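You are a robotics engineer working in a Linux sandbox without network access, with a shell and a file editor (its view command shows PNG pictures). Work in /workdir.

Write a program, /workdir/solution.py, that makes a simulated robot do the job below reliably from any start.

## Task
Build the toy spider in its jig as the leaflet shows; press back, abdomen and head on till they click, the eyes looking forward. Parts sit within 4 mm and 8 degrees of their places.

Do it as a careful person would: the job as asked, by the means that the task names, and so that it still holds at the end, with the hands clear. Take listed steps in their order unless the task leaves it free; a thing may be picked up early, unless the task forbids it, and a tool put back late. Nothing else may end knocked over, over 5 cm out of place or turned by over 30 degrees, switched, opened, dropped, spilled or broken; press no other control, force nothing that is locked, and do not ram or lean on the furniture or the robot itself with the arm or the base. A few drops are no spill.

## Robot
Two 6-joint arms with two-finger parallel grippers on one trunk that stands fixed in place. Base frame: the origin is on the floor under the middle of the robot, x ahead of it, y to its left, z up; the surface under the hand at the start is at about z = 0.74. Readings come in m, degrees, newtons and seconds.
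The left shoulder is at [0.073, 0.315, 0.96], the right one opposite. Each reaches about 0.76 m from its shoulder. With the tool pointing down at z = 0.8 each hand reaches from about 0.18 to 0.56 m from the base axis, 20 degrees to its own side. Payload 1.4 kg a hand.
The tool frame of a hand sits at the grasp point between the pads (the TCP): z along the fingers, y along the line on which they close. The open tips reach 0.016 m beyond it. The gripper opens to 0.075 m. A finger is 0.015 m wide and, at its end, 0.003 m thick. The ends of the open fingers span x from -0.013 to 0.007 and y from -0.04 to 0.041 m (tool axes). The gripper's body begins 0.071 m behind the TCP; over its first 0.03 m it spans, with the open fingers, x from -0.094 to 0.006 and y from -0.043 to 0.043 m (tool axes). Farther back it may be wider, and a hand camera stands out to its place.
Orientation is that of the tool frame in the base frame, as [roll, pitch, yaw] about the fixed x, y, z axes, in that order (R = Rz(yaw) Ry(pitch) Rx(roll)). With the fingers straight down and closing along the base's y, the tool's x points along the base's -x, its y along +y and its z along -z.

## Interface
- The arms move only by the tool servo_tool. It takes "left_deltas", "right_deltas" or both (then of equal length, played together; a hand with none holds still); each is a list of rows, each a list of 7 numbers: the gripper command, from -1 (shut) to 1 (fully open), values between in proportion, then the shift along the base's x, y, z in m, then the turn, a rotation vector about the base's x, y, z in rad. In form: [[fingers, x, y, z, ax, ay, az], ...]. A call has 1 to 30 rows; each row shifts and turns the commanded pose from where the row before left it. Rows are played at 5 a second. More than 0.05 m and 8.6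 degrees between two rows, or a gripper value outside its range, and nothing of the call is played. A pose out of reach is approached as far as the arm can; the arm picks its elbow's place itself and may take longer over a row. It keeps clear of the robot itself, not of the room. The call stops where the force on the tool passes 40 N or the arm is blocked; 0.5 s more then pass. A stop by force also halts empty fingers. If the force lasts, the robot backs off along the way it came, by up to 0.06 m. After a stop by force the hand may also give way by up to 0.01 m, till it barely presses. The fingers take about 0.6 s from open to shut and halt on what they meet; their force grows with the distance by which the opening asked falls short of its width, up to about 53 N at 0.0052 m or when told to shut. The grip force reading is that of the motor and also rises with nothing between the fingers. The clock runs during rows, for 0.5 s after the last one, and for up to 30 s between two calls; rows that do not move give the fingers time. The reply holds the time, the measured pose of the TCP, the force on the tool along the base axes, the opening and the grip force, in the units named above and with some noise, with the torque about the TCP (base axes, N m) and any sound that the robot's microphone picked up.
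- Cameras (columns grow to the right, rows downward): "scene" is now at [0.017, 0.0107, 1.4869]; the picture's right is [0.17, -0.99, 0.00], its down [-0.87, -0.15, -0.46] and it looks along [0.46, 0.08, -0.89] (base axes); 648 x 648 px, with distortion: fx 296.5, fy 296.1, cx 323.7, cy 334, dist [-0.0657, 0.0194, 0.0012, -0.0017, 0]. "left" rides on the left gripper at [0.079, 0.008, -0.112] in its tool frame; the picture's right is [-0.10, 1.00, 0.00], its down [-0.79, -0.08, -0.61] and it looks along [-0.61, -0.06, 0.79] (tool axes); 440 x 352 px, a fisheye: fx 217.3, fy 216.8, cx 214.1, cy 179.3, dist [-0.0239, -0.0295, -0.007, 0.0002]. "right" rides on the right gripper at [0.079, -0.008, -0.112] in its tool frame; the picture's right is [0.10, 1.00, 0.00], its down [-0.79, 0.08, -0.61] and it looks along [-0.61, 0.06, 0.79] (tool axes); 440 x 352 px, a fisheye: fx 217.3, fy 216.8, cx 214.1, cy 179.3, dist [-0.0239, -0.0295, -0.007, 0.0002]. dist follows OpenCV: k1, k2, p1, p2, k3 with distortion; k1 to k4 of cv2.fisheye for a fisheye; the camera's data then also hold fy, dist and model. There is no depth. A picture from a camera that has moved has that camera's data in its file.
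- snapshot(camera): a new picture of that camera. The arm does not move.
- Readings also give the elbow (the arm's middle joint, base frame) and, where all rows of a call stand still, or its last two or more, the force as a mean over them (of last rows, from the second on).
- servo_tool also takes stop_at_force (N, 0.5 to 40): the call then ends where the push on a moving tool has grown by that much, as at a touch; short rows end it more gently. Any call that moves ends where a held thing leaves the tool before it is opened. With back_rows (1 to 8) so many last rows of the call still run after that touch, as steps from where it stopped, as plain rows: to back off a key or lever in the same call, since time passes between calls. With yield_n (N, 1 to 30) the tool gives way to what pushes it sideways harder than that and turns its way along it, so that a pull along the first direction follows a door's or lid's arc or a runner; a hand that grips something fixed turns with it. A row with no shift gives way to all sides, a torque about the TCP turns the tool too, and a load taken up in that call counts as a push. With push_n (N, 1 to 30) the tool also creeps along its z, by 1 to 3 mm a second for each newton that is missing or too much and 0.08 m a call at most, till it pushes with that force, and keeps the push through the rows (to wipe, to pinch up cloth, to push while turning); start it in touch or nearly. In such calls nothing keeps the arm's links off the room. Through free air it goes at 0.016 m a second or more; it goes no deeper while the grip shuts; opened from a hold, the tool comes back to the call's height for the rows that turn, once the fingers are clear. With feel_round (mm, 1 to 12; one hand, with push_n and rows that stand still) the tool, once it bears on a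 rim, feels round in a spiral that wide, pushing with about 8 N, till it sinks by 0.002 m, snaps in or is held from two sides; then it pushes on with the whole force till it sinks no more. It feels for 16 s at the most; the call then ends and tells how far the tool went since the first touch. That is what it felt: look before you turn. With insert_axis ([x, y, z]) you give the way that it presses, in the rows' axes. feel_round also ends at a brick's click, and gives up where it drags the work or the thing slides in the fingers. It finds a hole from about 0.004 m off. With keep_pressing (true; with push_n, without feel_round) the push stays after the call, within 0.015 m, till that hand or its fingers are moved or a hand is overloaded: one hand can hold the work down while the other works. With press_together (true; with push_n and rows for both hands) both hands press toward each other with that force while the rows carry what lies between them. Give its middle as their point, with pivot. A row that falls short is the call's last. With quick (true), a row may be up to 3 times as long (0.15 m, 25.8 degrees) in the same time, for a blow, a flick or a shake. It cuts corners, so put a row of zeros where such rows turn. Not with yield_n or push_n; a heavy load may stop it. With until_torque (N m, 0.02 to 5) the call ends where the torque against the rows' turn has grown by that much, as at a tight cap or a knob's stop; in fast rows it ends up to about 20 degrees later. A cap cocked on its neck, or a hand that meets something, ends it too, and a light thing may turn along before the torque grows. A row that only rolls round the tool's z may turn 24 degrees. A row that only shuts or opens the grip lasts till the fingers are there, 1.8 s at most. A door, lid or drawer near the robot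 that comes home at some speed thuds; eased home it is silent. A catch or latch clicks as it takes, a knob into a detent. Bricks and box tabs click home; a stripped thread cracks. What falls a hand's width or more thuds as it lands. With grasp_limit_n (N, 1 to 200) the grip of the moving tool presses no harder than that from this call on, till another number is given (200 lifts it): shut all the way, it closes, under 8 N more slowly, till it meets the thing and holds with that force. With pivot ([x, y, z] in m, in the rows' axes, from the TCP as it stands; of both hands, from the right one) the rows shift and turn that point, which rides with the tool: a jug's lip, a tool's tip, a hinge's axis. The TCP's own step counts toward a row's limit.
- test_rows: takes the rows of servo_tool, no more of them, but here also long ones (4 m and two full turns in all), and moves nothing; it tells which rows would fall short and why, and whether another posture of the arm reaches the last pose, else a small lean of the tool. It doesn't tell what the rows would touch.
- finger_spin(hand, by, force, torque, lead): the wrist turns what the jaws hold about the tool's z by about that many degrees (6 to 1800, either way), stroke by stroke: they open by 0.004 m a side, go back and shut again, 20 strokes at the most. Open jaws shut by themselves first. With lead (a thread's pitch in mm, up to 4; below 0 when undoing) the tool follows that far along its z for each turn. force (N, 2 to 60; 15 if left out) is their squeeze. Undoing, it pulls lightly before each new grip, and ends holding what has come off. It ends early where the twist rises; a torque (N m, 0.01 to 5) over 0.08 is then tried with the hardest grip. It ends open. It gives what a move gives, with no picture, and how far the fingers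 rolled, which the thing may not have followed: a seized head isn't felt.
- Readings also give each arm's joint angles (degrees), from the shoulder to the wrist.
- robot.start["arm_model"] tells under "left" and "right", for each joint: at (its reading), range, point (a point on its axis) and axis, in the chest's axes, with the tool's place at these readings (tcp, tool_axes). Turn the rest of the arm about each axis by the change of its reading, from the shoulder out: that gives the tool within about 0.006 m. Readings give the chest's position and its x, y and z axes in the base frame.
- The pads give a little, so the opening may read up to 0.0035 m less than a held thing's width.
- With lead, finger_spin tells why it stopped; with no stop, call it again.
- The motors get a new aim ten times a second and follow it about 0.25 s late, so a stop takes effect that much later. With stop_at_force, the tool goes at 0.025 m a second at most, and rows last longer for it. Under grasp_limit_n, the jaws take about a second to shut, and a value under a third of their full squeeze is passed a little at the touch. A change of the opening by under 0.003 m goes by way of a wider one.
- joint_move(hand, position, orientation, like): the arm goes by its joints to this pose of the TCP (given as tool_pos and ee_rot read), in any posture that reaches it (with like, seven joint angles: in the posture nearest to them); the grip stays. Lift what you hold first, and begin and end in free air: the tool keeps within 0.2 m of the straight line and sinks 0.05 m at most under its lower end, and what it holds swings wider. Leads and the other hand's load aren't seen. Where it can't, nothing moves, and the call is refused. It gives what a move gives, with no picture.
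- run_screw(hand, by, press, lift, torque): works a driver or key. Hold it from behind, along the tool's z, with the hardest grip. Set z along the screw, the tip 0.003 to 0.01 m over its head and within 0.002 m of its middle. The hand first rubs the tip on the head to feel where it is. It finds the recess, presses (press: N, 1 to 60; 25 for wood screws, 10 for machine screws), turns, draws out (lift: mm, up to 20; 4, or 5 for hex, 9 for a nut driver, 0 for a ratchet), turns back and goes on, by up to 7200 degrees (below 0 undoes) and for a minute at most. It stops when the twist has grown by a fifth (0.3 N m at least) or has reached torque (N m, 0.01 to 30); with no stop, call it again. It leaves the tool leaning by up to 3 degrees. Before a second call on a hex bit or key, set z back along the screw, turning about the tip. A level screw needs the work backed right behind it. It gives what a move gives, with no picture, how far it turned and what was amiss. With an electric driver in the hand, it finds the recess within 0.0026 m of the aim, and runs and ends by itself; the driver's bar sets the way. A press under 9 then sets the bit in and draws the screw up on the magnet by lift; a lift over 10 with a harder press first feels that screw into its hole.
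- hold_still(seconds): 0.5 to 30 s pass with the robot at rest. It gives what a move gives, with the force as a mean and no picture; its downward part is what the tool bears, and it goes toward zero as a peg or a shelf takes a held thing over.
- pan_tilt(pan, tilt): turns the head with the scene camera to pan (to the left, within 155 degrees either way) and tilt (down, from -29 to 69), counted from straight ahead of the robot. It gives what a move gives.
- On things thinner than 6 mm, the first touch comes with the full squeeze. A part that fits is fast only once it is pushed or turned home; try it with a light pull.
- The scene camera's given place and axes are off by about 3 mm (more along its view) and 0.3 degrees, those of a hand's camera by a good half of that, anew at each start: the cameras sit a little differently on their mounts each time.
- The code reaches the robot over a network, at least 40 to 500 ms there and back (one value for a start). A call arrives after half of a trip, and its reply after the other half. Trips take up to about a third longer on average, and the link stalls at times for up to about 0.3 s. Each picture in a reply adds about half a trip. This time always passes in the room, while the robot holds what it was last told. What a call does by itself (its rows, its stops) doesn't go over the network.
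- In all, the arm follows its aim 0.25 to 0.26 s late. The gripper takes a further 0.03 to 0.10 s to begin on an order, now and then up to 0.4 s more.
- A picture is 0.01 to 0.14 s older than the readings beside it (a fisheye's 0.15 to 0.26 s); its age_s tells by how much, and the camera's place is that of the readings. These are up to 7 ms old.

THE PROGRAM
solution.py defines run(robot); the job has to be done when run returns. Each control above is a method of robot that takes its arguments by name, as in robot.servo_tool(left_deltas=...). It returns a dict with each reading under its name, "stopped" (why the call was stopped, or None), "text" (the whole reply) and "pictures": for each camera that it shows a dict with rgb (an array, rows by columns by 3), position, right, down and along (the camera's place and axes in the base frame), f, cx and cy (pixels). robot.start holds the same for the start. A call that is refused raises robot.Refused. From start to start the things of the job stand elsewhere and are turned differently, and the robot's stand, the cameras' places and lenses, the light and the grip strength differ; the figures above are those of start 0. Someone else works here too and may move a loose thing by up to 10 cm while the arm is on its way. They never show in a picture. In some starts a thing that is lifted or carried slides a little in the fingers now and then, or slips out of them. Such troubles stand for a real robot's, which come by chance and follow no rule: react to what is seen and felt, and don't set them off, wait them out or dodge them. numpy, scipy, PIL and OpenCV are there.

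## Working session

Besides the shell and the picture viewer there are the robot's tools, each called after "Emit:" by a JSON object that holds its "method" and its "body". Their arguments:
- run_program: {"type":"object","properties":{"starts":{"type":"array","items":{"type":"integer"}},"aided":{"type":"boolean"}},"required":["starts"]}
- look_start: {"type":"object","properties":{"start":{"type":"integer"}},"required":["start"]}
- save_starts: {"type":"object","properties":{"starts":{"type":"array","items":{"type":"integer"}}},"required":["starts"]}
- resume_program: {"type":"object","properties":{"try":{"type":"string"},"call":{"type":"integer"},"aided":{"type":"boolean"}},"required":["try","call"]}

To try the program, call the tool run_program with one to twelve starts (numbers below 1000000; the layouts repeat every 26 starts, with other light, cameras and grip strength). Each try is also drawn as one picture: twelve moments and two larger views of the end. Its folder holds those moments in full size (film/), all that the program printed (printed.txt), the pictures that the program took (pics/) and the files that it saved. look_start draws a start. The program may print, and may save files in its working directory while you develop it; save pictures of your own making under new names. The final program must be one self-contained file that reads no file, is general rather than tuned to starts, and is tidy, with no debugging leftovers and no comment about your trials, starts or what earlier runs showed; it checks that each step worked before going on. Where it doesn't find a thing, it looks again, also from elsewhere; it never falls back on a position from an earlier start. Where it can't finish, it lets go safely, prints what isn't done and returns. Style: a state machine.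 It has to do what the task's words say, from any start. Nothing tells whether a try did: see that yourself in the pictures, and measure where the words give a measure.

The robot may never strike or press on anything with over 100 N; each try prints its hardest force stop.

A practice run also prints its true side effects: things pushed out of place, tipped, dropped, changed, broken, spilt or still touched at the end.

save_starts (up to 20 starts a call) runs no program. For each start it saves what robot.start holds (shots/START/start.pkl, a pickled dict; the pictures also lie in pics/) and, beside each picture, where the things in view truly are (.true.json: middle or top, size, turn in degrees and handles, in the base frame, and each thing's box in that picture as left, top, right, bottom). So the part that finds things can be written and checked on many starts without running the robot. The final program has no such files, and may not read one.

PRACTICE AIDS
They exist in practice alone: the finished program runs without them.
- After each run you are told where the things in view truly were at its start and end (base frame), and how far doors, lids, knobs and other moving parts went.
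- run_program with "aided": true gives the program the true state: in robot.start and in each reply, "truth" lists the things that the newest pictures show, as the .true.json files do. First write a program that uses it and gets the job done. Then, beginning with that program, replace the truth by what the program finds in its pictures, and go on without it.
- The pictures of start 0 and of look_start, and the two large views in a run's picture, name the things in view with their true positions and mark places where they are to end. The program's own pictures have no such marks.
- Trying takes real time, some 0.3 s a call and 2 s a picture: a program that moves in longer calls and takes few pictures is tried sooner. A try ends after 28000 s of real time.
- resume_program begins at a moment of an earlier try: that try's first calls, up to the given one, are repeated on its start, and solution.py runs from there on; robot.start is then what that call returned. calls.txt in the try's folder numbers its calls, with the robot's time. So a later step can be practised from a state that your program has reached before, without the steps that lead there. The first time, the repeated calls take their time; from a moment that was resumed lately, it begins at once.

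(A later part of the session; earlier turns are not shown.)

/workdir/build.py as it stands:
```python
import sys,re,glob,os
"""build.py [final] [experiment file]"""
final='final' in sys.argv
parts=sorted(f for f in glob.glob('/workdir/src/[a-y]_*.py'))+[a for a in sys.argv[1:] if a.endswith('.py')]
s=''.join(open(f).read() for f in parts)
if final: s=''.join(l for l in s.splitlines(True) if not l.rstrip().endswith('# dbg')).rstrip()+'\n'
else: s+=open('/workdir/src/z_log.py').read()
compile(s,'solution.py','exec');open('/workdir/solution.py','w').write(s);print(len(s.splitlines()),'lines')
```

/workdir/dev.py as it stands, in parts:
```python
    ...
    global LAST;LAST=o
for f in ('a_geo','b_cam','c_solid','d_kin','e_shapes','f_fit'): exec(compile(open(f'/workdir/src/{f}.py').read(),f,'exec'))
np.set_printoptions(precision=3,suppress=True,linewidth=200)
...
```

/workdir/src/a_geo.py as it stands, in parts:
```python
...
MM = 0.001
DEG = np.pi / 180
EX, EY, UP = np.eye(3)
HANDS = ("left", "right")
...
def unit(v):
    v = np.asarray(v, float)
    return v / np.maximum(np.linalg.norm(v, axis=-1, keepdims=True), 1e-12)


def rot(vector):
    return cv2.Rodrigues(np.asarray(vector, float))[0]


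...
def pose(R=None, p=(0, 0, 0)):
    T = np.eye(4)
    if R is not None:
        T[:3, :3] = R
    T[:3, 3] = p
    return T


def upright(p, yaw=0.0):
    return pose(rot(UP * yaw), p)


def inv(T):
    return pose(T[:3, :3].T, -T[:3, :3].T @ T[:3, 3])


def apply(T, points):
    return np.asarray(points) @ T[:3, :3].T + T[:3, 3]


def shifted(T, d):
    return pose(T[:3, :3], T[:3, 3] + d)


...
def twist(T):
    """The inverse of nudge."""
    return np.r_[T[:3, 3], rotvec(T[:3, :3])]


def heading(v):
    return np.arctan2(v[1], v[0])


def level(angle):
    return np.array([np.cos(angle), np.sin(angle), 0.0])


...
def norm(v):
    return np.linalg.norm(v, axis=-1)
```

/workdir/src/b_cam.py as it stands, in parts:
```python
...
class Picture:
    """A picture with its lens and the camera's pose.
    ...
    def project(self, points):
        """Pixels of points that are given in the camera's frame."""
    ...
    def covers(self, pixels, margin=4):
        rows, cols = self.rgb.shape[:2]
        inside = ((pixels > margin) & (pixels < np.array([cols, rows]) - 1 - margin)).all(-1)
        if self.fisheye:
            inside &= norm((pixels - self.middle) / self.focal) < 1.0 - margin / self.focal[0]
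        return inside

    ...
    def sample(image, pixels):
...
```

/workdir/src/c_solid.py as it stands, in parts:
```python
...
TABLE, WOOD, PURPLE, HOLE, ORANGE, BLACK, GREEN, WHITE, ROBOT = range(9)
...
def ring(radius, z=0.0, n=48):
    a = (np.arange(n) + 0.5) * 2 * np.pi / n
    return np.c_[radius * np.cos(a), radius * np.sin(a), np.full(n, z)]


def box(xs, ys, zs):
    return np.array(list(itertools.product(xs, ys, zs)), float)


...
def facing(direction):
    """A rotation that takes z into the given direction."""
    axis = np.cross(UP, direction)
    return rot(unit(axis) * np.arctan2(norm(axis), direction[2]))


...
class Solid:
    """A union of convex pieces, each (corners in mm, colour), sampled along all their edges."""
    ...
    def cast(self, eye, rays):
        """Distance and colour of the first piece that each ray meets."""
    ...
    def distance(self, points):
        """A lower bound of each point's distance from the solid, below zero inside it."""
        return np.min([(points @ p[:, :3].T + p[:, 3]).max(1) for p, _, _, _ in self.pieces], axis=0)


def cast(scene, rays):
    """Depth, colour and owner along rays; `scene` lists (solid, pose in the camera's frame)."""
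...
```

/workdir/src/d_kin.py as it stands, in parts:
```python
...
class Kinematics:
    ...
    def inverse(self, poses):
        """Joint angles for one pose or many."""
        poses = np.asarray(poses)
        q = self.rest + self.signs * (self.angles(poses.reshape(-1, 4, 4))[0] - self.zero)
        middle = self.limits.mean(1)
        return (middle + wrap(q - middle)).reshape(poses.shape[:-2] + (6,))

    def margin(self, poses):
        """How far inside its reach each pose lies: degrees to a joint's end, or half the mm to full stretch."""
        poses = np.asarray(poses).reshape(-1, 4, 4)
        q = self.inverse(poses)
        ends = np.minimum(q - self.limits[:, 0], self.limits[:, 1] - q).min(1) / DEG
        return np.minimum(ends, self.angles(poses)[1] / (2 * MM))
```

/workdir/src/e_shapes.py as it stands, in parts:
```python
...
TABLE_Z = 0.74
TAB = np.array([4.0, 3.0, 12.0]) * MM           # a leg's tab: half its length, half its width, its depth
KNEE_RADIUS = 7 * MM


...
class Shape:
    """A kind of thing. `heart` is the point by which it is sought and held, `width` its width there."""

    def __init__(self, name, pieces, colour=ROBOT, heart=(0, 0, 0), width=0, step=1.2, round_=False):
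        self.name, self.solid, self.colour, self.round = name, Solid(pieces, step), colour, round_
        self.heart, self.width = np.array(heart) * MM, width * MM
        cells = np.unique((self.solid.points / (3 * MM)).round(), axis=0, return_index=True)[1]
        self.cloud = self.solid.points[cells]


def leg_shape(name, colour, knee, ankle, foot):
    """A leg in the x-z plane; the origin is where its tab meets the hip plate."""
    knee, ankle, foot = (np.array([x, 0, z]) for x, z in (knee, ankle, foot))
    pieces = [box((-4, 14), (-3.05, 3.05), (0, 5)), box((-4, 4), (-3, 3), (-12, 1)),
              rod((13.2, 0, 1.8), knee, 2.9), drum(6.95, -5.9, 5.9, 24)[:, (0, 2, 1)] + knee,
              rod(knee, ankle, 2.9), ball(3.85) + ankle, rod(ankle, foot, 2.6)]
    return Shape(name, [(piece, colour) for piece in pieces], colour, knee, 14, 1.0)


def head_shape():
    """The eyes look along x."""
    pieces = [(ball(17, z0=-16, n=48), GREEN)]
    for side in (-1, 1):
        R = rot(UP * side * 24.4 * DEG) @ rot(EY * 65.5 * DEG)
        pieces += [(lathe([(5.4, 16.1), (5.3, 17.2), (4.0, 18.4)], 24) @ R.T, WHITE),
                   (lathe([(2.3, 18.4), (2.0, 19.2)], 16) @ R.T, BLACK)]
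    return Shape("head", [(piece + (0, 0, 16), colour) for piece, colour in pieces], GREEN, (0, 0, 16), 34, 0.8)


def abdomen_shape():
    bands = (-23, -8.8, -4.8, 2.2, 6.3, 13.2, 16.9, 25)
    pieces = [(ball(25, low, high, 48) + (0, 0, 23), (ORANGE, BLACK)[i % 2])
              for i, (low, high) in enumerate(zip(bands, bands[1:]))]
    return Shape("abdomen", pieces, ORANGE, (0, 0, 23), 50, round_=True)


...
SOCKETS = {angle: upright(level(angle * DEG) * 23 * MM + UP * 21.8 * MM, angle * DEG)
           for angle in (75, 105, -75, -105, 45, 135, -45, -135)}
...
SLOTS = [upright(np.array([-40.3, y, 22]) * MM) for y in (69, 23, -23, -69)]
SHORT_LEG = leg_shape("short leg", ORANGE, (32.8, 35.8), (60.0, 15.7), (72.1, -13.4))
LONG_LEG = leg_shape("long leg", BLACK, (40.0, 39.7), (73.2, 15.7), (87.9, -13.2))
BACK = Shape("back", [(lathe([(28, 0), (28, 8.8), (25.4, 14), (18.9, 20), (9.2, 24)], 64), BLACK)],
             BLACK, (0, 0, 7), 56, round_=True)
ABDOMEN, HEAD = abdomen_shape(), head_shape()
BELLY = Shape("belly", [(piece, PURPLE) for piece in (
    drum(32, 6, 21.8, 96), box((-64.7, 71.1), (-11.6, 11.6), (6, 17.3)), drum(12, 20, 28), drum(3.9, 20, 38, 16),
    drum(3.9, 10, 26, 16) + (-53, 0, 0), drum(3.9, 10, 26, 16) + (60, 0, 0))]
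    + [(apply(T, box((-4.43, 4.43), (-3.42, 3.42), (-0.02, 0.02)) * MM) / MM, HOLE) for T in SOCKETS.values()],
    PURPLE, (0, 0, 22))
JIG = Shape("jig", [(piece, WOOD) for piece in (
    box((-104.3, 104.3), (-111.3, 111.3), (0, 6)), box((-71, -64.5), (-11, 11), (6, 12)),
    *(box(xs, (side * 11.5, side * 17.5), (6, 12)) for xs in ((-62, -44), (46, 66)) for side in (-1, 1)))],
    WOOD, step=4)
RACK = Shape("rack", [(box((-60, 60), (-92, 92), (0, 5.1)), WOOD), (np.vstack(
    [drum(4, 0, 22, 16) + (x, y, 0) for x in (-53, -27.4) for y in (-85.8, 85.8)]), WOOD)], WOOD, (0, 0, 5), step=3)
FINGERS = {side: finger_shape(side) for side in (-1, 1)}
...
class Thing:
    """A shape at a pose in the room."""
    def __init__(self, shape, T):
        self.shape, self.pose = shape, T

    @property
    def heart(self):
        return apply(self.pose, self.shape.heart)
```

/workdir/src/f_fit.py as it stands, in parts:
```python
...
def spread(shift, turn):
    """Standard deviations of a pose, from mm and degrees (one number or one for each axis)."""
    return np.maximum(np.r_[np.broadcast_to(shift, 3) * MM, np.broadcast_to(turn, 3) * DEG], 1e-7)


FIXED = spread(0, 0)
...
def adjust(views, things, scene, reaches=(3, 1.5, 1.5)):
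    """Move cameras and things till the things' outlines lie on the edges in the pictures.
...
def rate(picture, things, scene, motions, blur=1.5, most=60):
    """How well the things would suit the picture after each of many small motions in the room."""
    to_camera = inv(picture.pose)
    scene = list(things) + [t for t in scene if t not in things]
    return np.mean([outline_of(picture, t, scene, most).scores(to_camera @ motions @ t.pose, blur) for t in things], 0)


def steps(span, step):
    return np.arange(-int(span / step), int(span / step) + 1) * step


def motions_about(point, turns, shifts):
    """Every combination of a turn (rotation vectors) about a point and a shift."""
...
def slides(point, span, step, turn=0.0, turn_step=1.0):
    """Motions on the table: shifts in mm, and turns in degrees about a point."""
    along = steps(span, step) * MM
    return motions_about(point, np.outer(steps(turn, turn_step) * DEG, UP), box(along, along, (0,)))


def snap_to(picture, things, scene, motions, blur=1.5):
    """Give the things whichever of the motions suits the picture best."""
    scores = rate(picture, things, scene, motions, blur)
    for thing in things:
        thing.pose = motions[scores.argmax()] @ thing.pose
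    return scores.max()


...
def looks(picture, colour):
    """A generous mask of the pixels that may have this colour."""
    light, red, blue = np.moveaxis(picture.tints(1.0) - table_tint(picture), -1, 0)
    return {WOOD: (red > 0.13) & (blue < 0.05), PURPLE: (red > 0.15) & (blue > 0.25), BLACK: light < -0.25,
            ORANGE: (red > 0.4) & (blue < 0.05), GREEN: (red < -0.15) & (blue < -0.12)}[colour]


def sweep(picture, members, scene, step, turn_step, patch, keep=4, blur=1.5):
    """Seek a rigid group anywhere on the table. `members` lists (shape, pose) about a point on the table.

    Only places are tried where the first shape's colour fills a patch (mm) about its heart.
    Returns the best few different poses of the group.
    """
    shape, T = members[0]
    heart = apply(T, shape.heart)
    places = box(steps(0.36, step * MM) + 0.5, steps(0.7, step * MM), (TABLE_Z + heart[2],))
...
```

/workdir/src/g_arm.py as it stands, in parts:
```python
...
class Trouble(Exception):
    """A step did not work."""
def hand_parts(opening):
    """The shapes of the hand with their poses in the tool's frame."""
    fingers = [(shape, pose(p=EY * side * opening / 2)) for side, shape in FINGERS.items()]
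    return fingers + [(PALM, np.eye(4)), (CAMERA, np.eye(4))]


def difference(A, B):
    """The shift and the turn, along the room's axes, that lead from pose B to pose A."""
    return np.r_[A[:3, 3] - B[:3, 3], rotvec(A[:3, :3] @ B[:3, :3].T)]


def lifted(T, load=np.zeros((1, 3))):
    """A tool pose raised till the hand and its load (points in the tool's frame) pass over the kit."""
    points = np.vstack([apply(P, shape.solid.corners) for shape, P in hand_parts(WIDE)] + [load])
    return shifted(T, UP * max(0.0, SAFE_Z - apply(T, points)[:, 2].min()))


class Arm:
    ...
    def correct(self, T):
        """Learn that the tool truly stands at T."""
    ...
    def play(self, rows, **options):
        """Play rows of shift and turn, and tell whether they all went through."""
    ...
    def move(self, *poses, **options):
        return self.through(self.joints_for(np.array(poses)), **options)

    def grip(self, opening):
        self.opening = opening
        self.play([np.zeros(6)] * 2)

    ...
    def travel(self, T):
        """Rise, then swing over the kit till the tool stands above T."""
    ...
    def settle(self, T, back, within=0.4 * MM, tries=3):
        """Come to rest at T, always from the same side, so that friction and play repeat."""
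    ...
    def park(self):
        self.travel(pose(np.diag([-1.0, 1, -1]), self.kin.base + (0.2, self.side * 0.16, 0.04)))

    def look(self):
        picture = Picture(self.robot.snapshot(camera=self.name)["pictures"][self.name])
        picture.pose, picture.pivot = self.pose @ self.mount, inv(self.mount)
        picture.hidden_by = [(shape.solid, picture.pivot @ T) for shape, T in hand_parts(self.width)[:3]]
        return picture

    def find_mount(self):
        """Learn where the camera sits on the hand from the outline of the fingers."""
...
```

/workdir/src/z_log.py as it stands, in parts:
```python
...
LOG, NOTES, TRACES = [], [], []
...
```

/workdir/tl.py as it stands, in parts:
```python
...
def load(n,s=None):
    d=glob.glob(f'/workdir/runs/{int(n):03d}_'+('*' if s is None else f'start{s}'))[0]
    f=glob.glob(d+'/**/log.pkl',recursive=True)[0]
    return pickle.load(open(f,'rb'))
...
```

```bash
cd /workdir && python3 - <<'E'
import re
s=open('src/e_shapes.py').read()
s=s.replace('''    """A kind of thing. `heart` is the point by which it is sought and held, `width` its width there."""

    def __init__(self, name, pieces, colour=ROBOT, heart=(0, 0, 0), width=0, step=1.2, round_=False):
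        self.name, self.solid, self.colour, self.round = name, Solid(pieces, step), colour, round_
        self.heart, self.width = np.array(heart) * MM, width * MM
''','''    """A kind of thing. `heart` is the point by which it is sought, `radius` its reach round that point."""

    def __init__(self, name, pieces, colour=ROBOT, heart=(0, 0, 0), radius=0, step=1.2, round_=False, ankle=None):
        self.name, self.solid, self.colour, self.round = name, Solid(pieces, step), colour, round_
        self.heart, self.radius, self.is_leg = np.array(heart) * MM, radius * MM, ankle is not None
        self.ankle = ankle * MM if self.is_leg else None
''')
s=s.replace("colour, knee, 14, 1.0)","colour, knee, 7, 1.0, ankle=ankle)").replace("(0, 0, 16), 34, 0.8)","(0, 0, 16), 17, 0.8)").replace("(0, 0, 23), 50, round_","(0, 0, 23), 25, round_").replace("(0, 0, 7), 56, round_","(0, 0, 8.5), 28, round_").replace("PURPLE, (0, 0, 22))","PURPLE, (0, 0, 22), 32)").replace("WOOD, (0, 0, 5), step=3)","WOOD, (0, 0, 5), 75, 3)").replace("KNEE_RADIUS = 7 * MM\n","")
s=s.replace('''        self.shape, self.pose = shape, T
''','''        self.shape, self.pose = shape, T
        self.rack, self.slot = None, None       # where it stands, if it is a leg in a rack
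''')
open('src/e_shapes.py','w').write(s)
s=open('src/f_fit.py').read()
a=s.index('def sweep(');
s=s[:a]+'''def sweep(picture, shape, scene, step, turn_step, keep=4):
    """Seek an upright thing anywhere on the table, in steps of mm and degrees; returns the best few."""
    to_camera = inv(picture.pose)
    mask = looks(picture, shape.colour).astype(np.float32)
    places = box(steps(0.34, step * MM) + 0.5, steps(0.66, step * MM), (TABLE_Z + shape.heart[2],))
    for radius, count, least, most in ((0.2, 3, 0.3, 1), (0.55, 8, 0.5, 1), (1.7, 12, 0, 0.5)):
        spots = picture.project(apply(to_camera, places[:, None] + ring(radius * shape.radius, n=count)))
        share = (picture.sample(mask, spots) * picture.covers(spots)).mean(1)
        places = places[(share >= least) & (share <= most)]
    known = [(t.shape.solid, to_camera @ t.pose) for t in scene] + picture.hidden_by
    depth, colour, _ = cast(known, unit(apply(to_camera, places)))
    places = places[(depth > norm(apply(to_camera, places))) & (colour != shape.colour)]
    tiles, found = np.floor(places[:, :2] / 0.15) @ (1, 100), []
    for tile in np.unique(tiles):
        here = places[tiles == tile]
        middle = here.mean(0)
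        motions = motions_about(middle, np.outer(steps(0 if shape.round else 2, 1) * turn_step * DEG, UP), here - middle)
        for yaw in np.arange(0, 1 if shape.round else 360, 5 * turn_step) * DEG:
            T = upright(middle, yaw) @ pose(p=-shape.heart)
            scores = rate(picture, [Thing(shape, T)], scene, motions, most=40)
            found += [(scores[i], Thing(shape, motions[i] @ T)) for i in np.argsort(-scores)[:40]]
    best = []
    for _, thing in sorted(found, key=lambda item: -item[0]):
        if len(best) < keep and all(norm(thing.heart - b.heart) > 0.025 or thing.pose[:3, 0] @ b.pose[:3, 0] < 0.5
                                    for b in best):
            best.append(thing)
    return best


'''
open('src/f_fit.py','w').write(s)
E
cat > src/h_plan.py <<'E'
# ---------------------------------------------------------------- grasps and clearance

class Grasp:
    """The jaws close along `closing` and point along `pointing`, with `spot` (mm, tool) at the part's `point`."""

    def __init__(self, closing, pointing, point, spot, width, cost, kind=""):
        R = np.c_[np.cross(closing, pointing), closing, pointing]
        self.pose, self.width, self.cost, self.kind = pose(R, point - R @ spot * MM), width, cost, kind
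        self.opening = min(WIDE, width + (0.012 if width < 0.02 else 0.02))


def leg_grasps(shape):
    """By the knee's flat faces, across its rim, or by the shin."""
    knee, shin = shape.heart, unit(shape.ankle - shape.heart)
    fork = unit(shin + unit(np.array([13.2, 0, 1.8]) * MM - knee))
    for flip in (1, -1):
        for lean in steps(50, 10):
            yield Grasp(flip * EY, rot(EY * lean * DEG) @ -UP, knee, (-3, 0, 6), 0.012, abs(lean) / 3, "flat")
        for lean in steps(60, 5):
            rim = np.cross(fork, EY)
            c, s = np.cos(lean * DEG), np.sin(lean * DEG)
            depth = 7.8 * c - np.hypot(2.8 * s, 4.2 * c)        # any deeper, the tips would meet thigh and shin
            yield Grasp(flip * rim, rot(rim * lean * DEG) @ fork, knee, (-1.5, 0, 16 - depth), 0.014, abs(lean) / 3, "rim")
            for slant in (-15, 0, 15):
                R = rot(shin * lean * DEG) @ rot(EY * slant * DEG)
                yield Grasp(flip * R @ EY, R @ np.cross(EY, shin), (knee + shape.ankle) / 2 + 1.5 * MM * shin,
                            (-3.5, 0, 10), 0.006, (abs(lean) + abs(slant)) / 3, "shin")


def round_grasps(shape):
    """Level across the widest part, from any side that spares the eyes."""
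    spot = (-1.5, 0, 10) if shape is BACK else (-3.5, 0, 6)
    for yaw, lean in itertools.product(np.arange(0, 360, 10), steps(55, 5)):
        closing = level(yaw * DEG)
        if shape is not HEAD or abs(closing[1]) > 0.8:
            yield Grasp(closing, rot(closing * lean * DEG) @ -UP, shape.heart, spot, 2 * shape.radius, abs(lean) / 3)


GRASPS = {shape: list((leg_grasps if shape.is_leg else round_grasps)(shape))
          for shape in (SHORT_LEG, LONG_LEG, BACK, ABDOMEN, HEAD)}


def cloud_of(things):
    return np.vstack([apply(t.pose, t.shape.cloud) for t in things])


def way_out(T):
    """The steepest direction in which open jaws can leave what lies between them."""
    return unit(UP - T[:3, 1] * T[2, 1])


def clearance(T, opening, cloud):
    """The room that the hand has to spare from the table and a cloud of points."""
    points, room = apply(inv(T), cloud), []
    for (shape, P), wanted in zip(hand_parts(opening), (0.5 * MM, 0.5 * MM, 5 * MM, 5 * MM)):
        corners = apply(P, shape.solid.corners)
        near = points[((points > corners.min(0) - 0.02) & (points < corners.max(0) + 0.02)).all(1)]
        room += [apply(T, corners)[:, 2].min() - TABLE_Z - wanted,
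                 shape.solid.distance(apply(inv(P), near)).min(initial=0.02) - wanted]
    return min(room)


def access(T, opening, cloud):
    """The least clearance on the way to and from a tool pose."""
    out = way_out(T) * 0.012
    return min(clearance(shifted(T, d), opening, cloud) for d in (0 * UP, out, 2 * out, 2 * out + 0.025 * UP))


def reach(arm, poses):
    """The arm's margin at some tool poses and on the way down to them."""
    return np.min([arm.kin.margin(pose(p=UP * z - arm.error[6:]) @ poses, arm.error[:6]) for z in (0, 0.06)], axis=0)


def viewpoint(arm, point, height):
    """A tool pose from which the hand's camera looks down at a point."""
    out = unit((point - arm.kin.base) * (1, 1, 0))
    across = np.cross(UP, out)
    poses = np.array([lifted(pose(rot(-across * lean * DEG) @ np.c_[-out, across, -UP],
                                  point + UP * height - out * (0.04 + short)))
                      for short in np.arange(0, 0.4, 0.02) for lean in range(0, 41, 10)])
    return poses[np.minimum(reach(arm, poses), 12).argmax()]


E
python3 - <<'E'
s=open('/workdir/src/d_kin.py').read()
s=s.replace("def margin(self, poses):","def margin(self, poses, offsets=0.0):").replace("        q = self.inverse(poses)\n        ends","        q = self.inverse(poses) - offsets\n        ends")
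open('/workdir/src/d_kin.py','w').write(s)
E
cat > src/i_bench.py <<'E'
# ---------------------------------------------------------------- what stands on the table

LOOSE = spread((6, 6, 0.3), (0.2, 0.2, 4))
IN_JIG = spread((0.7, 0.7, 0.05), (0.05, 0.05, 0.7))
IN_SLOT = spread((1.5, 2.5, 1.5), 3)


class Bench:
    """The things on the table as last seen."""

    def __init__(self):
        self.things, self.belly, self.jig = [], None, None

    def of(self, shape):
        return [t for t in self.things if t.shape is shape]

    def near(self, point, radius=0.22):
        return [t for t in self.things if norm(t.heart - point) < radius]

    def best_group(self, picture, groups, least):
        """Add whichever group of things suits the picture best, if it suits well enough."""
        scores = [snap_to(picture, g, self.near(g[0].heart), slides(g[0].heart, 6, 2, 4, 2), 1.0) for g in groups]
        note("found", groups and groups[0][0].shape.name, np.sort(scores)[::-1] * 100)  # dbg
        if max(scores, default=0) < least:
            return None
        self.things += groups[np.argmax(scores)]
        return groups[np.argmax(scores)]

    def survey(self, picture):
        """Seek whatever is still missing in a picture of the whole table."""
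        if not self.belly:
            groups = [[t, Thing(JIG, t.pose)] for t in sweep(picture, BELLY, [], 5, 6, 8) if t.pose[0, 0] > 0]
            self.belly, self.jig = self.best_group(picture, groups, 0.4) or (None, None)
        for _ in range(2 - len(self.of(RACK))):
            groups = [self.filled(Thing(RACK, t.pose @ upright((0, 0, 0), turn)), order)
                      for t in sweep(picture, RACK, self.things, 7, 6) for turn in (0, np.pi) for order in (1, -1)]
            self.best_group(picture, groups, 0.3)
        for shape in (ABDOMEN, BACK, HEAD):
            if not self.of(shape):
                self.best_group(picture, [[t] for t in sweep(picture, shape, self.things, 3, 12, 8)], 0.3)

    @staticmethod
    def filled(rack, order):
        """A rack with two short legs at one end and two long ones at the other."""
        legs = [Thing(shape, None) for shape in (SHORT_LEG, SHORT_LEG, LONG_LEG, LONG_LEG)[::order]]
        for leg, slot in zip(legs, SLOTS):
            leg.rack, leg.slot, leg.pose = rack, slot, rack.pose @ slot
        return [rack] + legs

    def sight_jig(self, arm, picture):
        """Correct the arm's pose by the jig, and find the belly in it."""
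        first = arm.sighted_at is None
        eye, scene = picture.pose[:3, 3], self.near(self.belly.heart)
        swings = steps(9 if first else 3, 0.6) * DEG
        turns = box(swings, swings, steps(4 * first, 2) * DEG) @ facing(unit(self.belly.heart - eye)).T
        motions = motions_about(eye, turns, np.zeros(3))
        picture.pose = inv(motions[rate(picture, [self.belly, self.jig], scene, motions).argmax()]) @ picture.pose
        self.belly.pose = self.jig.pose
        adjust({picture: spread(8, 4)}, {self.jig: FIXED, self.belly: FIXED}, scene, (6, 4) if first else (4,))
        shares = adjust({picture: spread(3, 1.5)}, {self.jig: FIXED, self.belly: IN_JIG}, scene, (2.5, 1.5))
        T = picture.pose @ inv(arm.mount)
        note("jig", *shares.values(), difference(T, arm.pose) / spread(1, 1), "belly", difference(self.belly.pose, self.jig.pose)[[0, 1, 5]] / (MM, MM, DEG))  # dbg
        if shares[self.belly] < 0.35:
            raise Trouble("the belly was not recognised")
        arm.correct(T)

    def sight_loose(self, arm, picture, part):
        """Find a part, and the rack in which it may stand, near where it was last seen."""
        scene, base = self.near(part.heart), part.rack or part
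        before = part.pose  # dbg
        legs = [t for t in self.things if part.rack and t.rack is part.rack]
        snap_to(picture, [base] + legs, scene, slides(base.heart, 16, 1.6, 6 if legs else 0, 2))
        if part.shape is HEAD:
            self.turn_head(picture, part, scene)
        doubt = LOOSE * (1, 1, 1, 1, 1, 1e-3 if base.shape.round else 1)
        shares = adjust({picture: spread(2.5, 1 if legs else 0.3)}, {base: doubt}, scene, (5, 3, 1.5))
        base.pose = upright((*base.pose[:2, 3], TABLE_Z), heading(base.pose[:, 0]))
        for leg in legs:
            leg.pose = base.pose @ leg.slot
        if legs:
            shares = adjust({picture: spread(0.5, 0.2)}, {base: FIXED, part: IN_SLOT}, scene, (4, 2, 1.5))
        T = picture.pose @ inv(arm.mount)
        note("loose", *shares.values(), difference(T, arm.pose) / spread(1, 1), "part", difference(part.pose, before) / spread(1, 1), legs and twist(inv(base.pose @ part.slot) @ part.pose) / spread(1, 1))  # dbg
        if shares[part] < 0.4:
            raise Trouble(f"the {part.shape.name} is not where it was")
        arm.correct(T)

    @staticmethod
    def turn_head(picture, head, scene):
        """Find which way the eyes look."""
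        options = [Thing(HEAD, head.pose @ upright((0, 0, 0), yaw * DEG)) for yaw in range(0, 360, 10)]
        scores = [snap_to(picture, [t], [s for s in scene if s is not head], slides(t.heart, 2, 1), 1.0) for t in options]
        head.pose = options[np.argmax(scores)].pose

    def sight_held(self, arm, picture):
        """Find how the part lies in the fingers."""
        part = arm.held
        share = adjust({picture: FIXED}, {part: spread(1.5, 4)}, self.near(part.heart), (5, 3, 1.5))[part]
        note("held", share, twist(inv(arm.in_hand) @ inv(arm.pose) @ part.pose) / spread(1, 1), arm.width * 1000)  # dbg
        arm.in_hand = inv(arm.pose) @ part.pose
        return share


E
cat > src/x1.py <<'E'
def truth_of(reply, part):
    c = apply(part.pose, (part.shape.solid.corners.min(0) + part.shape.solid.corners.max(0)) / 2)
    l = [t for t in reply.get("truth", []) if t["name"].endswith(part.shape.name)]
    if not l: return None
    t = min(l, key=lambda t: norm(t["centre"] - c))
    return f"TRUE d{(t['centre'] - c) * 1000} z{t['centre'][2]} yaw {t['yaw']} tilt {t['tilt']}"

def choose(arm, part, goal, bench, kinds):
    cloud = cloud_of([t for t in bench.things if t is not part])
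    for kind in kinds:
        G = [g for g in GRASPS[part.shape] if g.kind == kind]
        P = np.array([g.pose for g in G])
        m = np.minimum(reach(arm, part.pose @ P), reach(arm, goal @ P))
        for i in np.argsort([g.cost for g in G] - np.minimum(m, 15)):
            if m[i] > 4 and min(access(T @ P[i], G[i].opening - (0.012 if T is goal and not part.shape.is_leg else 0), cloud) for T in (part.pose, goal)) > 0:
                return G[i]

def pick(arm, part, g, bench):
    arm.opening = g.opening
    arm.travel(shifted(part.pose @ g.pose, UP * .03))
    bench.sight_loose(arm, arm.look(), part)
    for i in range(3):
        T = part.pose @ g.pose; out = way_out(T)
        arm.settle(shifted(T, out * .014), out * .01, 0.8 * MM, 2)
        bench.sight_loose(arm, arm.look(), part)
        e = difference(shifted(part.pose @ g.pose, out * .014), arm.pose)
        note("pre-grasp error", e / spread(1, 1))
        if norm(e[:3]) < 1.0 * MM: break
    arm.move(part.pose @ g.pose, step=4 * MM, rest=1)
    note("at grasp", difference(part.pose @ g.pose, arm.pose) / spread(1, 1), arm.force)
    arm.grip(0)
    note("closed", arm.width * 1000, arm.force)
    arm.held, arm.in_hand = part, inv(arm.pose) @ part.pose
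    arm.move(shifted(part.pose @ g.pose, UP * .02), step=4 * MM, rest=1)
    part.rack = None
    bench.sight_held(arm, arm.look())
    note(truth_of(LOG[-1][1], part))

def hover(arm, goal, bench, height):
    part = arm.held
    arm.travel(goal @ inv(arm.in_hand))
    p = arm.look(); bench.sight_held(arm, p); bench.sight_jig(arm, p)
    for i in range(4):
        G = shifted(bench.belly.pose @ inv(bench.jig.pose) @ goal, UP * height)
        arm.settle(G @ inv(arm.in_hand), UP * .01)
        p = arm.look(); bench.sight_held(arm, p); bench.sight_jig(arm, p)
        G = shifted(bench.belly.pose @ inv(bench.jig.pose) @ goal, UP * height)
        tip = pose(p=-UP * TAB[2] * part.shape.is_leg)
        e = twist(inv(G @ tip) @ part.pose @ tip)
        note("HOVER error", e / spread(1, 1), truth_of(LOG[-1][1], part))
        if norm(e[:2]) < 0.45 * MM: break
    return shifted(G, -UP * height)

def state(arm, G, tag):
    note(tag, twist(inv(G) @ arm.held.pose) / spread(1, 1), "F", arm.force)

def run(robot):
    arms = [Arm(robot, h) for h in HANDS]
    for a in arms: a.park()
    bench = Bench()
    bench.survey(Picture(robot.snapshot(camera="scene")["pictures"]["scene"]))
    for t in bench.things: note(t.shape.name, t.heart * 1000, heading(t.pose[:, 0]) / DEG, truth_of(LOG[-1][1], t))
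    for a in arms:
        a.find_mount()
        a.travel(viewpoint(a, bench.belly.heart, 0.09))
        bench.sight_jig(a, a.look())
        legs = sorted([t for t in bench.things if t.shape.is_leg and (t.heart[1] - bench.belly.heart[1]) * a.side > 0], key=lambda t: t.heart[0])
        for leg, ang, kinds in zip(legs, (75, 105, 45, 135), (("flat", "shin"), ("rim", "shin"), ("shin", "rim"), ("shin", "rim"))):
            goal = bench.jig.pose @ SOCKETS[int(ang * a.side)]
            g = choose(a, leg, goal, bench, kinds)
            note("=====", a.name, ang, g.kind, g.cost * 3)
            pick(a, leg, g, bench)
            G = hover(a, goal, bench, TAB[2] + 2.5 * MM)
            if a.side > 0:
                for z in (9, 5, 0):
                    a.move(shifted(G, UP * z * MM) @ inv(a.in_hand), step=2 * MM, rest=2); state(a, G, f"down {z}")
                    if (leg.pose - G)[2, 3] > (z + 2) * MM: break
                p = a.look(); bench.sight_held(a, p); bench.sight_jig(a, p); state(a, G, "seen")
            if a.side < 0 or (leg.pose - G)[2, 3] > 6 * MM:
                if a.side < 0: a.move(shifted(G, UP * 13 * MM + EX * 1.5 * MM) @ inv(a.in_hand))
                a.play([np.zeros(6)] * 3, push_n=6, feel_round=3, insert_axis=[0, 0, -1]); a.command = a.read
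                note(a.reply["text"].split("\n")[-1], a.reply["text"].split("\n")[0]); state(a, G, "felt")
                p = a.look(); bench.sight_held(a, p); bench.sight_jig(a, p); state(a, G, "seen")
            a.held = None
            a.grip(g.opening)
            a.move(shifted(a.pose, way_out(a.pose) * .024), step=6 * MM, rest=1)
            a.look(); leg.pose = G
            note("RESULT", truth_of(LOG[-1][1], leg))
        a.park()
E
python3 build.py src/x1.py
sed -i "s/for f in ('a_geo','b_cam','c_solid','d_kin','e_shapes','f_fit'): exec(compile(open(f'\/workdir\/src\/{f}.py').read(),f,'exec'))/def note(*a): print(*a)\nfor f in sorted(glob.glob('\/workdir\/src\/[a-y]_*.py')): exec(compile(open(f).read(),f,'exec'))/" dev.py
cat > d1.py <<'E'
from dev import *
import json
np.set_printoptions(precision=0)
def note(*a): N.append(f'{a[1]}{a[2][:4]}')
for s in range(26):
    d=pickle.load(open(f'shots/{s}/start.pkl','rb'));p=Picture(d['pictures']['scene'])
    if d['left_tool_pos'][1]<0.4 or d['right_tool_pos'][1]>-0.38: continue
    tr=json.load(open(f'shots/{s}/pics/000_scene.true.json'))['things']
    N=[];import dev;dev.note=note
    t0=time.time();b=Bench();b.survey(p);E=[]
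    for t in b.things[2:]:
        c=apply(t.pose,(t.shape.solid.corners.min(0)+t.shape.solid.corners.max(0))/2)
        if t.shape is not RACK:E.append(min([norm(c[:2]-x['centre'][:2]) for x in tr if x['name'].endswith(t.shape.name)]+[9])*1000)
    print(s,round(time.time()-t0,1),np.array(E),*N)
E
python3 d1.py
```

```text
1115 lines
0 2.9 [7. 7. 7. 7. 7. 8. 8. 9. 6. 6. 5.] belly[75. 24. 21. 21.] rack[55. 55. 38. 34.] rack[38. 38. 30. 30.] abdomen[55. 31. 28. 27.] back[94. 52. 48. 46.] head[71. 60. 59. 59.]
1 5.1 [3. 3. 3. 3. 2. 2. 3. 4. 3. 1. 2.] belly[73. 21. 13.] rack[61. 60. 57. 56.] rack[57. 56. 37. 36.] abdomen[70. 34. 31. 28.] back[95. 49. 46. 45.] head[84. 84. 84. 82.]
6 3.4 [10. 10. 10. 10.  8.  8.  7.  7.  4.  9. 12.] belly[76. 27. 16.] rack[60. 60. 53. 53.] rack[53. 53. 34. 33.] abdomen[74. 31. 31. 28.] back[95. 51. 47. 46.] head[81. 68. 68. 67.]
8 3.9 [4. 5. 5. 6. 9. 9. 8. 9. 5. 4. 8.] belly[70. 19.] rack[54. 54. 41. 36.] rack[41. 41. 30. 30.] abdomen[47. 30. 28. 27.] back[94. 61. 40. 39.] head[84. 84. 83. 83.]
9 3.5 [2. 3. 4. 5. 1. 1. 0. 1. 1. 1. 2.] belly[72. 21. 14.] rack[61. 61. 56. 55.] rack[56. 55. 36. 36.] abdomen[65. 35. 31. 30.] back[95. 58. 54. 48.] head[87. 87. 86. 86.]
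11 3.4 [3. 3. 3. 3. 3. 4. 4. 5. 3. 2. 5.] belly[77. 25. 24. 16.] rack[57. 57. 49. 48.] rack[49. 48. 36. 36.] abdomen[59. 36. 33. 29.] back[94. 49. 47. 46.] head[64. 61. 61. 61.]
12 2.8 [5. 6. 6. 7. 9. 8. 7. 6. 5. 8. 6.] belly[75. 22. 16. 13.] rack[58. 57. 57. 57.] rack[57. 57. 35. 35.] abdomen[69. 38. 27. 26.] back[95. 54. 45. 44.] head[83. 82. 81. 80.]
14 2.6 [ 7.  7.  7.  6.  4.  5.  5.  6.  8. 12.  4.] belly[82. 33. 28. 18.] rack[57. 57. 49. 48.] rack[49. 48. 36. 36.] abdomen[66. 37. 32. 32.] back[96. 50. 47. 47.] head[79. 73. 66. 64.]
15 3.3 [2. 2. 3. 4. 1. 1. 0. 0. 3. 2. 1.] belly[71. 20. 13.] rack[59. 59. 55. 55.] rack[55. 55. 37. 37.] abdomen[70. 32. 32. 30.] back[93. 60. 45. 45.] head[88. 85. 84. 82.]
18 3.1 [6. 6. 6. 6. 1. 1. 1. 1. 3. 3. 3.] belly[78. 27. 25. 18.] rack[58. 58. 51. 51.] rack[51. 51. 35. 35.] abdomen[60. 36. 33. 32.] back[95. 61. 51. 51.] head[90. 83. 83. 81.]
19 3.1 [4. 5. 6. 6. 2. 3. 3. 4. 1. 6. 2.] belly[75. 21. 19. 17.] rack[57. 57. 52. 52.] rack[52. 52. 39. 38.] abdomen[66. 49. 34. 33.] back[96. 49. 49. 48.] head[92. 91. 90. 89.]
20 2.4 [  6.   6.   6.   6.   4.   3.   2.   1.   1.   2. 183.] belly[77. 29. 17. 16.] rack[53. 53. 42. 42.] rack[42. 42. 30. 30.] abdomen[60. 34. 27. 27.] back[95. 49. 48. 44.] head[59. 58. 57. 56.]
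23 2.9 [6. 6. 5. 5. 4. 3. 2. 1. 4. 9. 6.] belly[75. 29. 16.] rack[57. 57. 52. 52.] rack[52. 52. 39. 39.] abdomen[60. 39. 34. 33.] back[95. 51. 46. 46.] head[81. 71. 70. 66.]
```

Emit:
{"method": "run_program", "body": {"starts": [9], "aided": true}}

```text
start 9: the program ran to its end; ended at 605 s after 259 calls; force stops 0; side effects: spider leg is still touched; picture: runs/008_start9/film.png
truly, at the start (base frame, m): short leg middle [0.464, 0.296, 0.775], turned 87.0 degrees; short leg middle [0.51, 0.294, 0.775], turned 87.0 degrees; long leg middle [0.556, 0.299, 0.777], turned 87.0 degrees; long leg middle [0.602, 0.297, 0.777], turned 87.0 degrees; short leg middle [0.454, -0.304, 0.775], turned -86.0 degrees; short leg middle [0.5, -0.3, 0.775], turned -86.0 degrees; long leg middle [0.547, -0.305, 0.777], turned -86.0 degrees; long leg middle [0.593, -0.301, 0.777], turned -86.0 degrees; spider back middle [0.541, 0.166, 0.752], turned 172.0 degrees; spider abdomen middle [0.357, -0.144, 0.764], turned 3.0 degrees; spider head middle [0.511, -0.197, 0.756], turned 91.0 degrees; house side middle [0.26, 0.62, 0.779], turned -90.0 degrees; bare tree middle [0.335, 0.62, 0.796], turned -90.0 degrees; window gable middle [0.41, 0.62, 0.811], turned -90.0 degrees; slotted block middle [0.335, 0.62, 0.748], turned -90.0 degrees; ball of twine middle [0.507, 0.431, 0.776], turned -64.0 degrees
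truly, at the end (base frame, m): short leg middle [0.521, 0.062, 0.775], turned 74.0 degrees; short leg middle [0.491, 0.063, 0.775], turned 103.0 degrees; long leg middle [0.552, 0.053, 0.777], turned 45.0 degrees; long leg middle [0.459, 0.054, 0.756], turned 106.0 degrees; short leg middle [0.521, -0.051, 0.775], turned -73.0 degrees; short leg middle [0.49, -0.051, 0.775], turned -105.0 degrees; long leg middle [0.554, -0.04, 0.777], turned -42.0 degrees; long leg middle [0.44, -0.045, 0.839], turned -134.0 degrees; spider back middle [0.541, 0.166, 0.752], turned 172.0 degrees; spider abdomen middle [0.357, -0.144, 0.764], turned 3.0 degrees; spider head middle [0.511, -0.197, 0.756], turned 91.0 degrees; leg block middle [0.393, 0.01, 0.807], turned -134.0 degrees; spider belly middle [0.508, 0.005, 0.762], turned -90.0 degrees; house side middle [0.26, 0.62, 0.779], turned -90.0 degrees; bare tree middle [0.335, 0.62, 0.796], turned -90.0 degrees; slotted block middle [0.335, 0.62, 0.748], turned -90.0 degrees
Traceback (most recent call last):
  File "solution.py", line 1107, in run
    _run(Logged(robot))
    ~~~~^^^^^^^^^^^^^^^
  File "solution.py", line 1036, in run
    G = hover(a, goal, bench, TAB[2] + 2.5 * MM)
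  File "solution.py", line 1005, in hover
    p = arm.look(); bench.sight_held(arm, p); bench.sight_jig(arm, p)
                                              ~~~~~~~~~~~~~~~^^^^^^^^
  File "solution.py", line 924, in sight_jig
    raise Trouble("the belly was not recognised")
<run_path>.Trouble: the belly was not recognised
```

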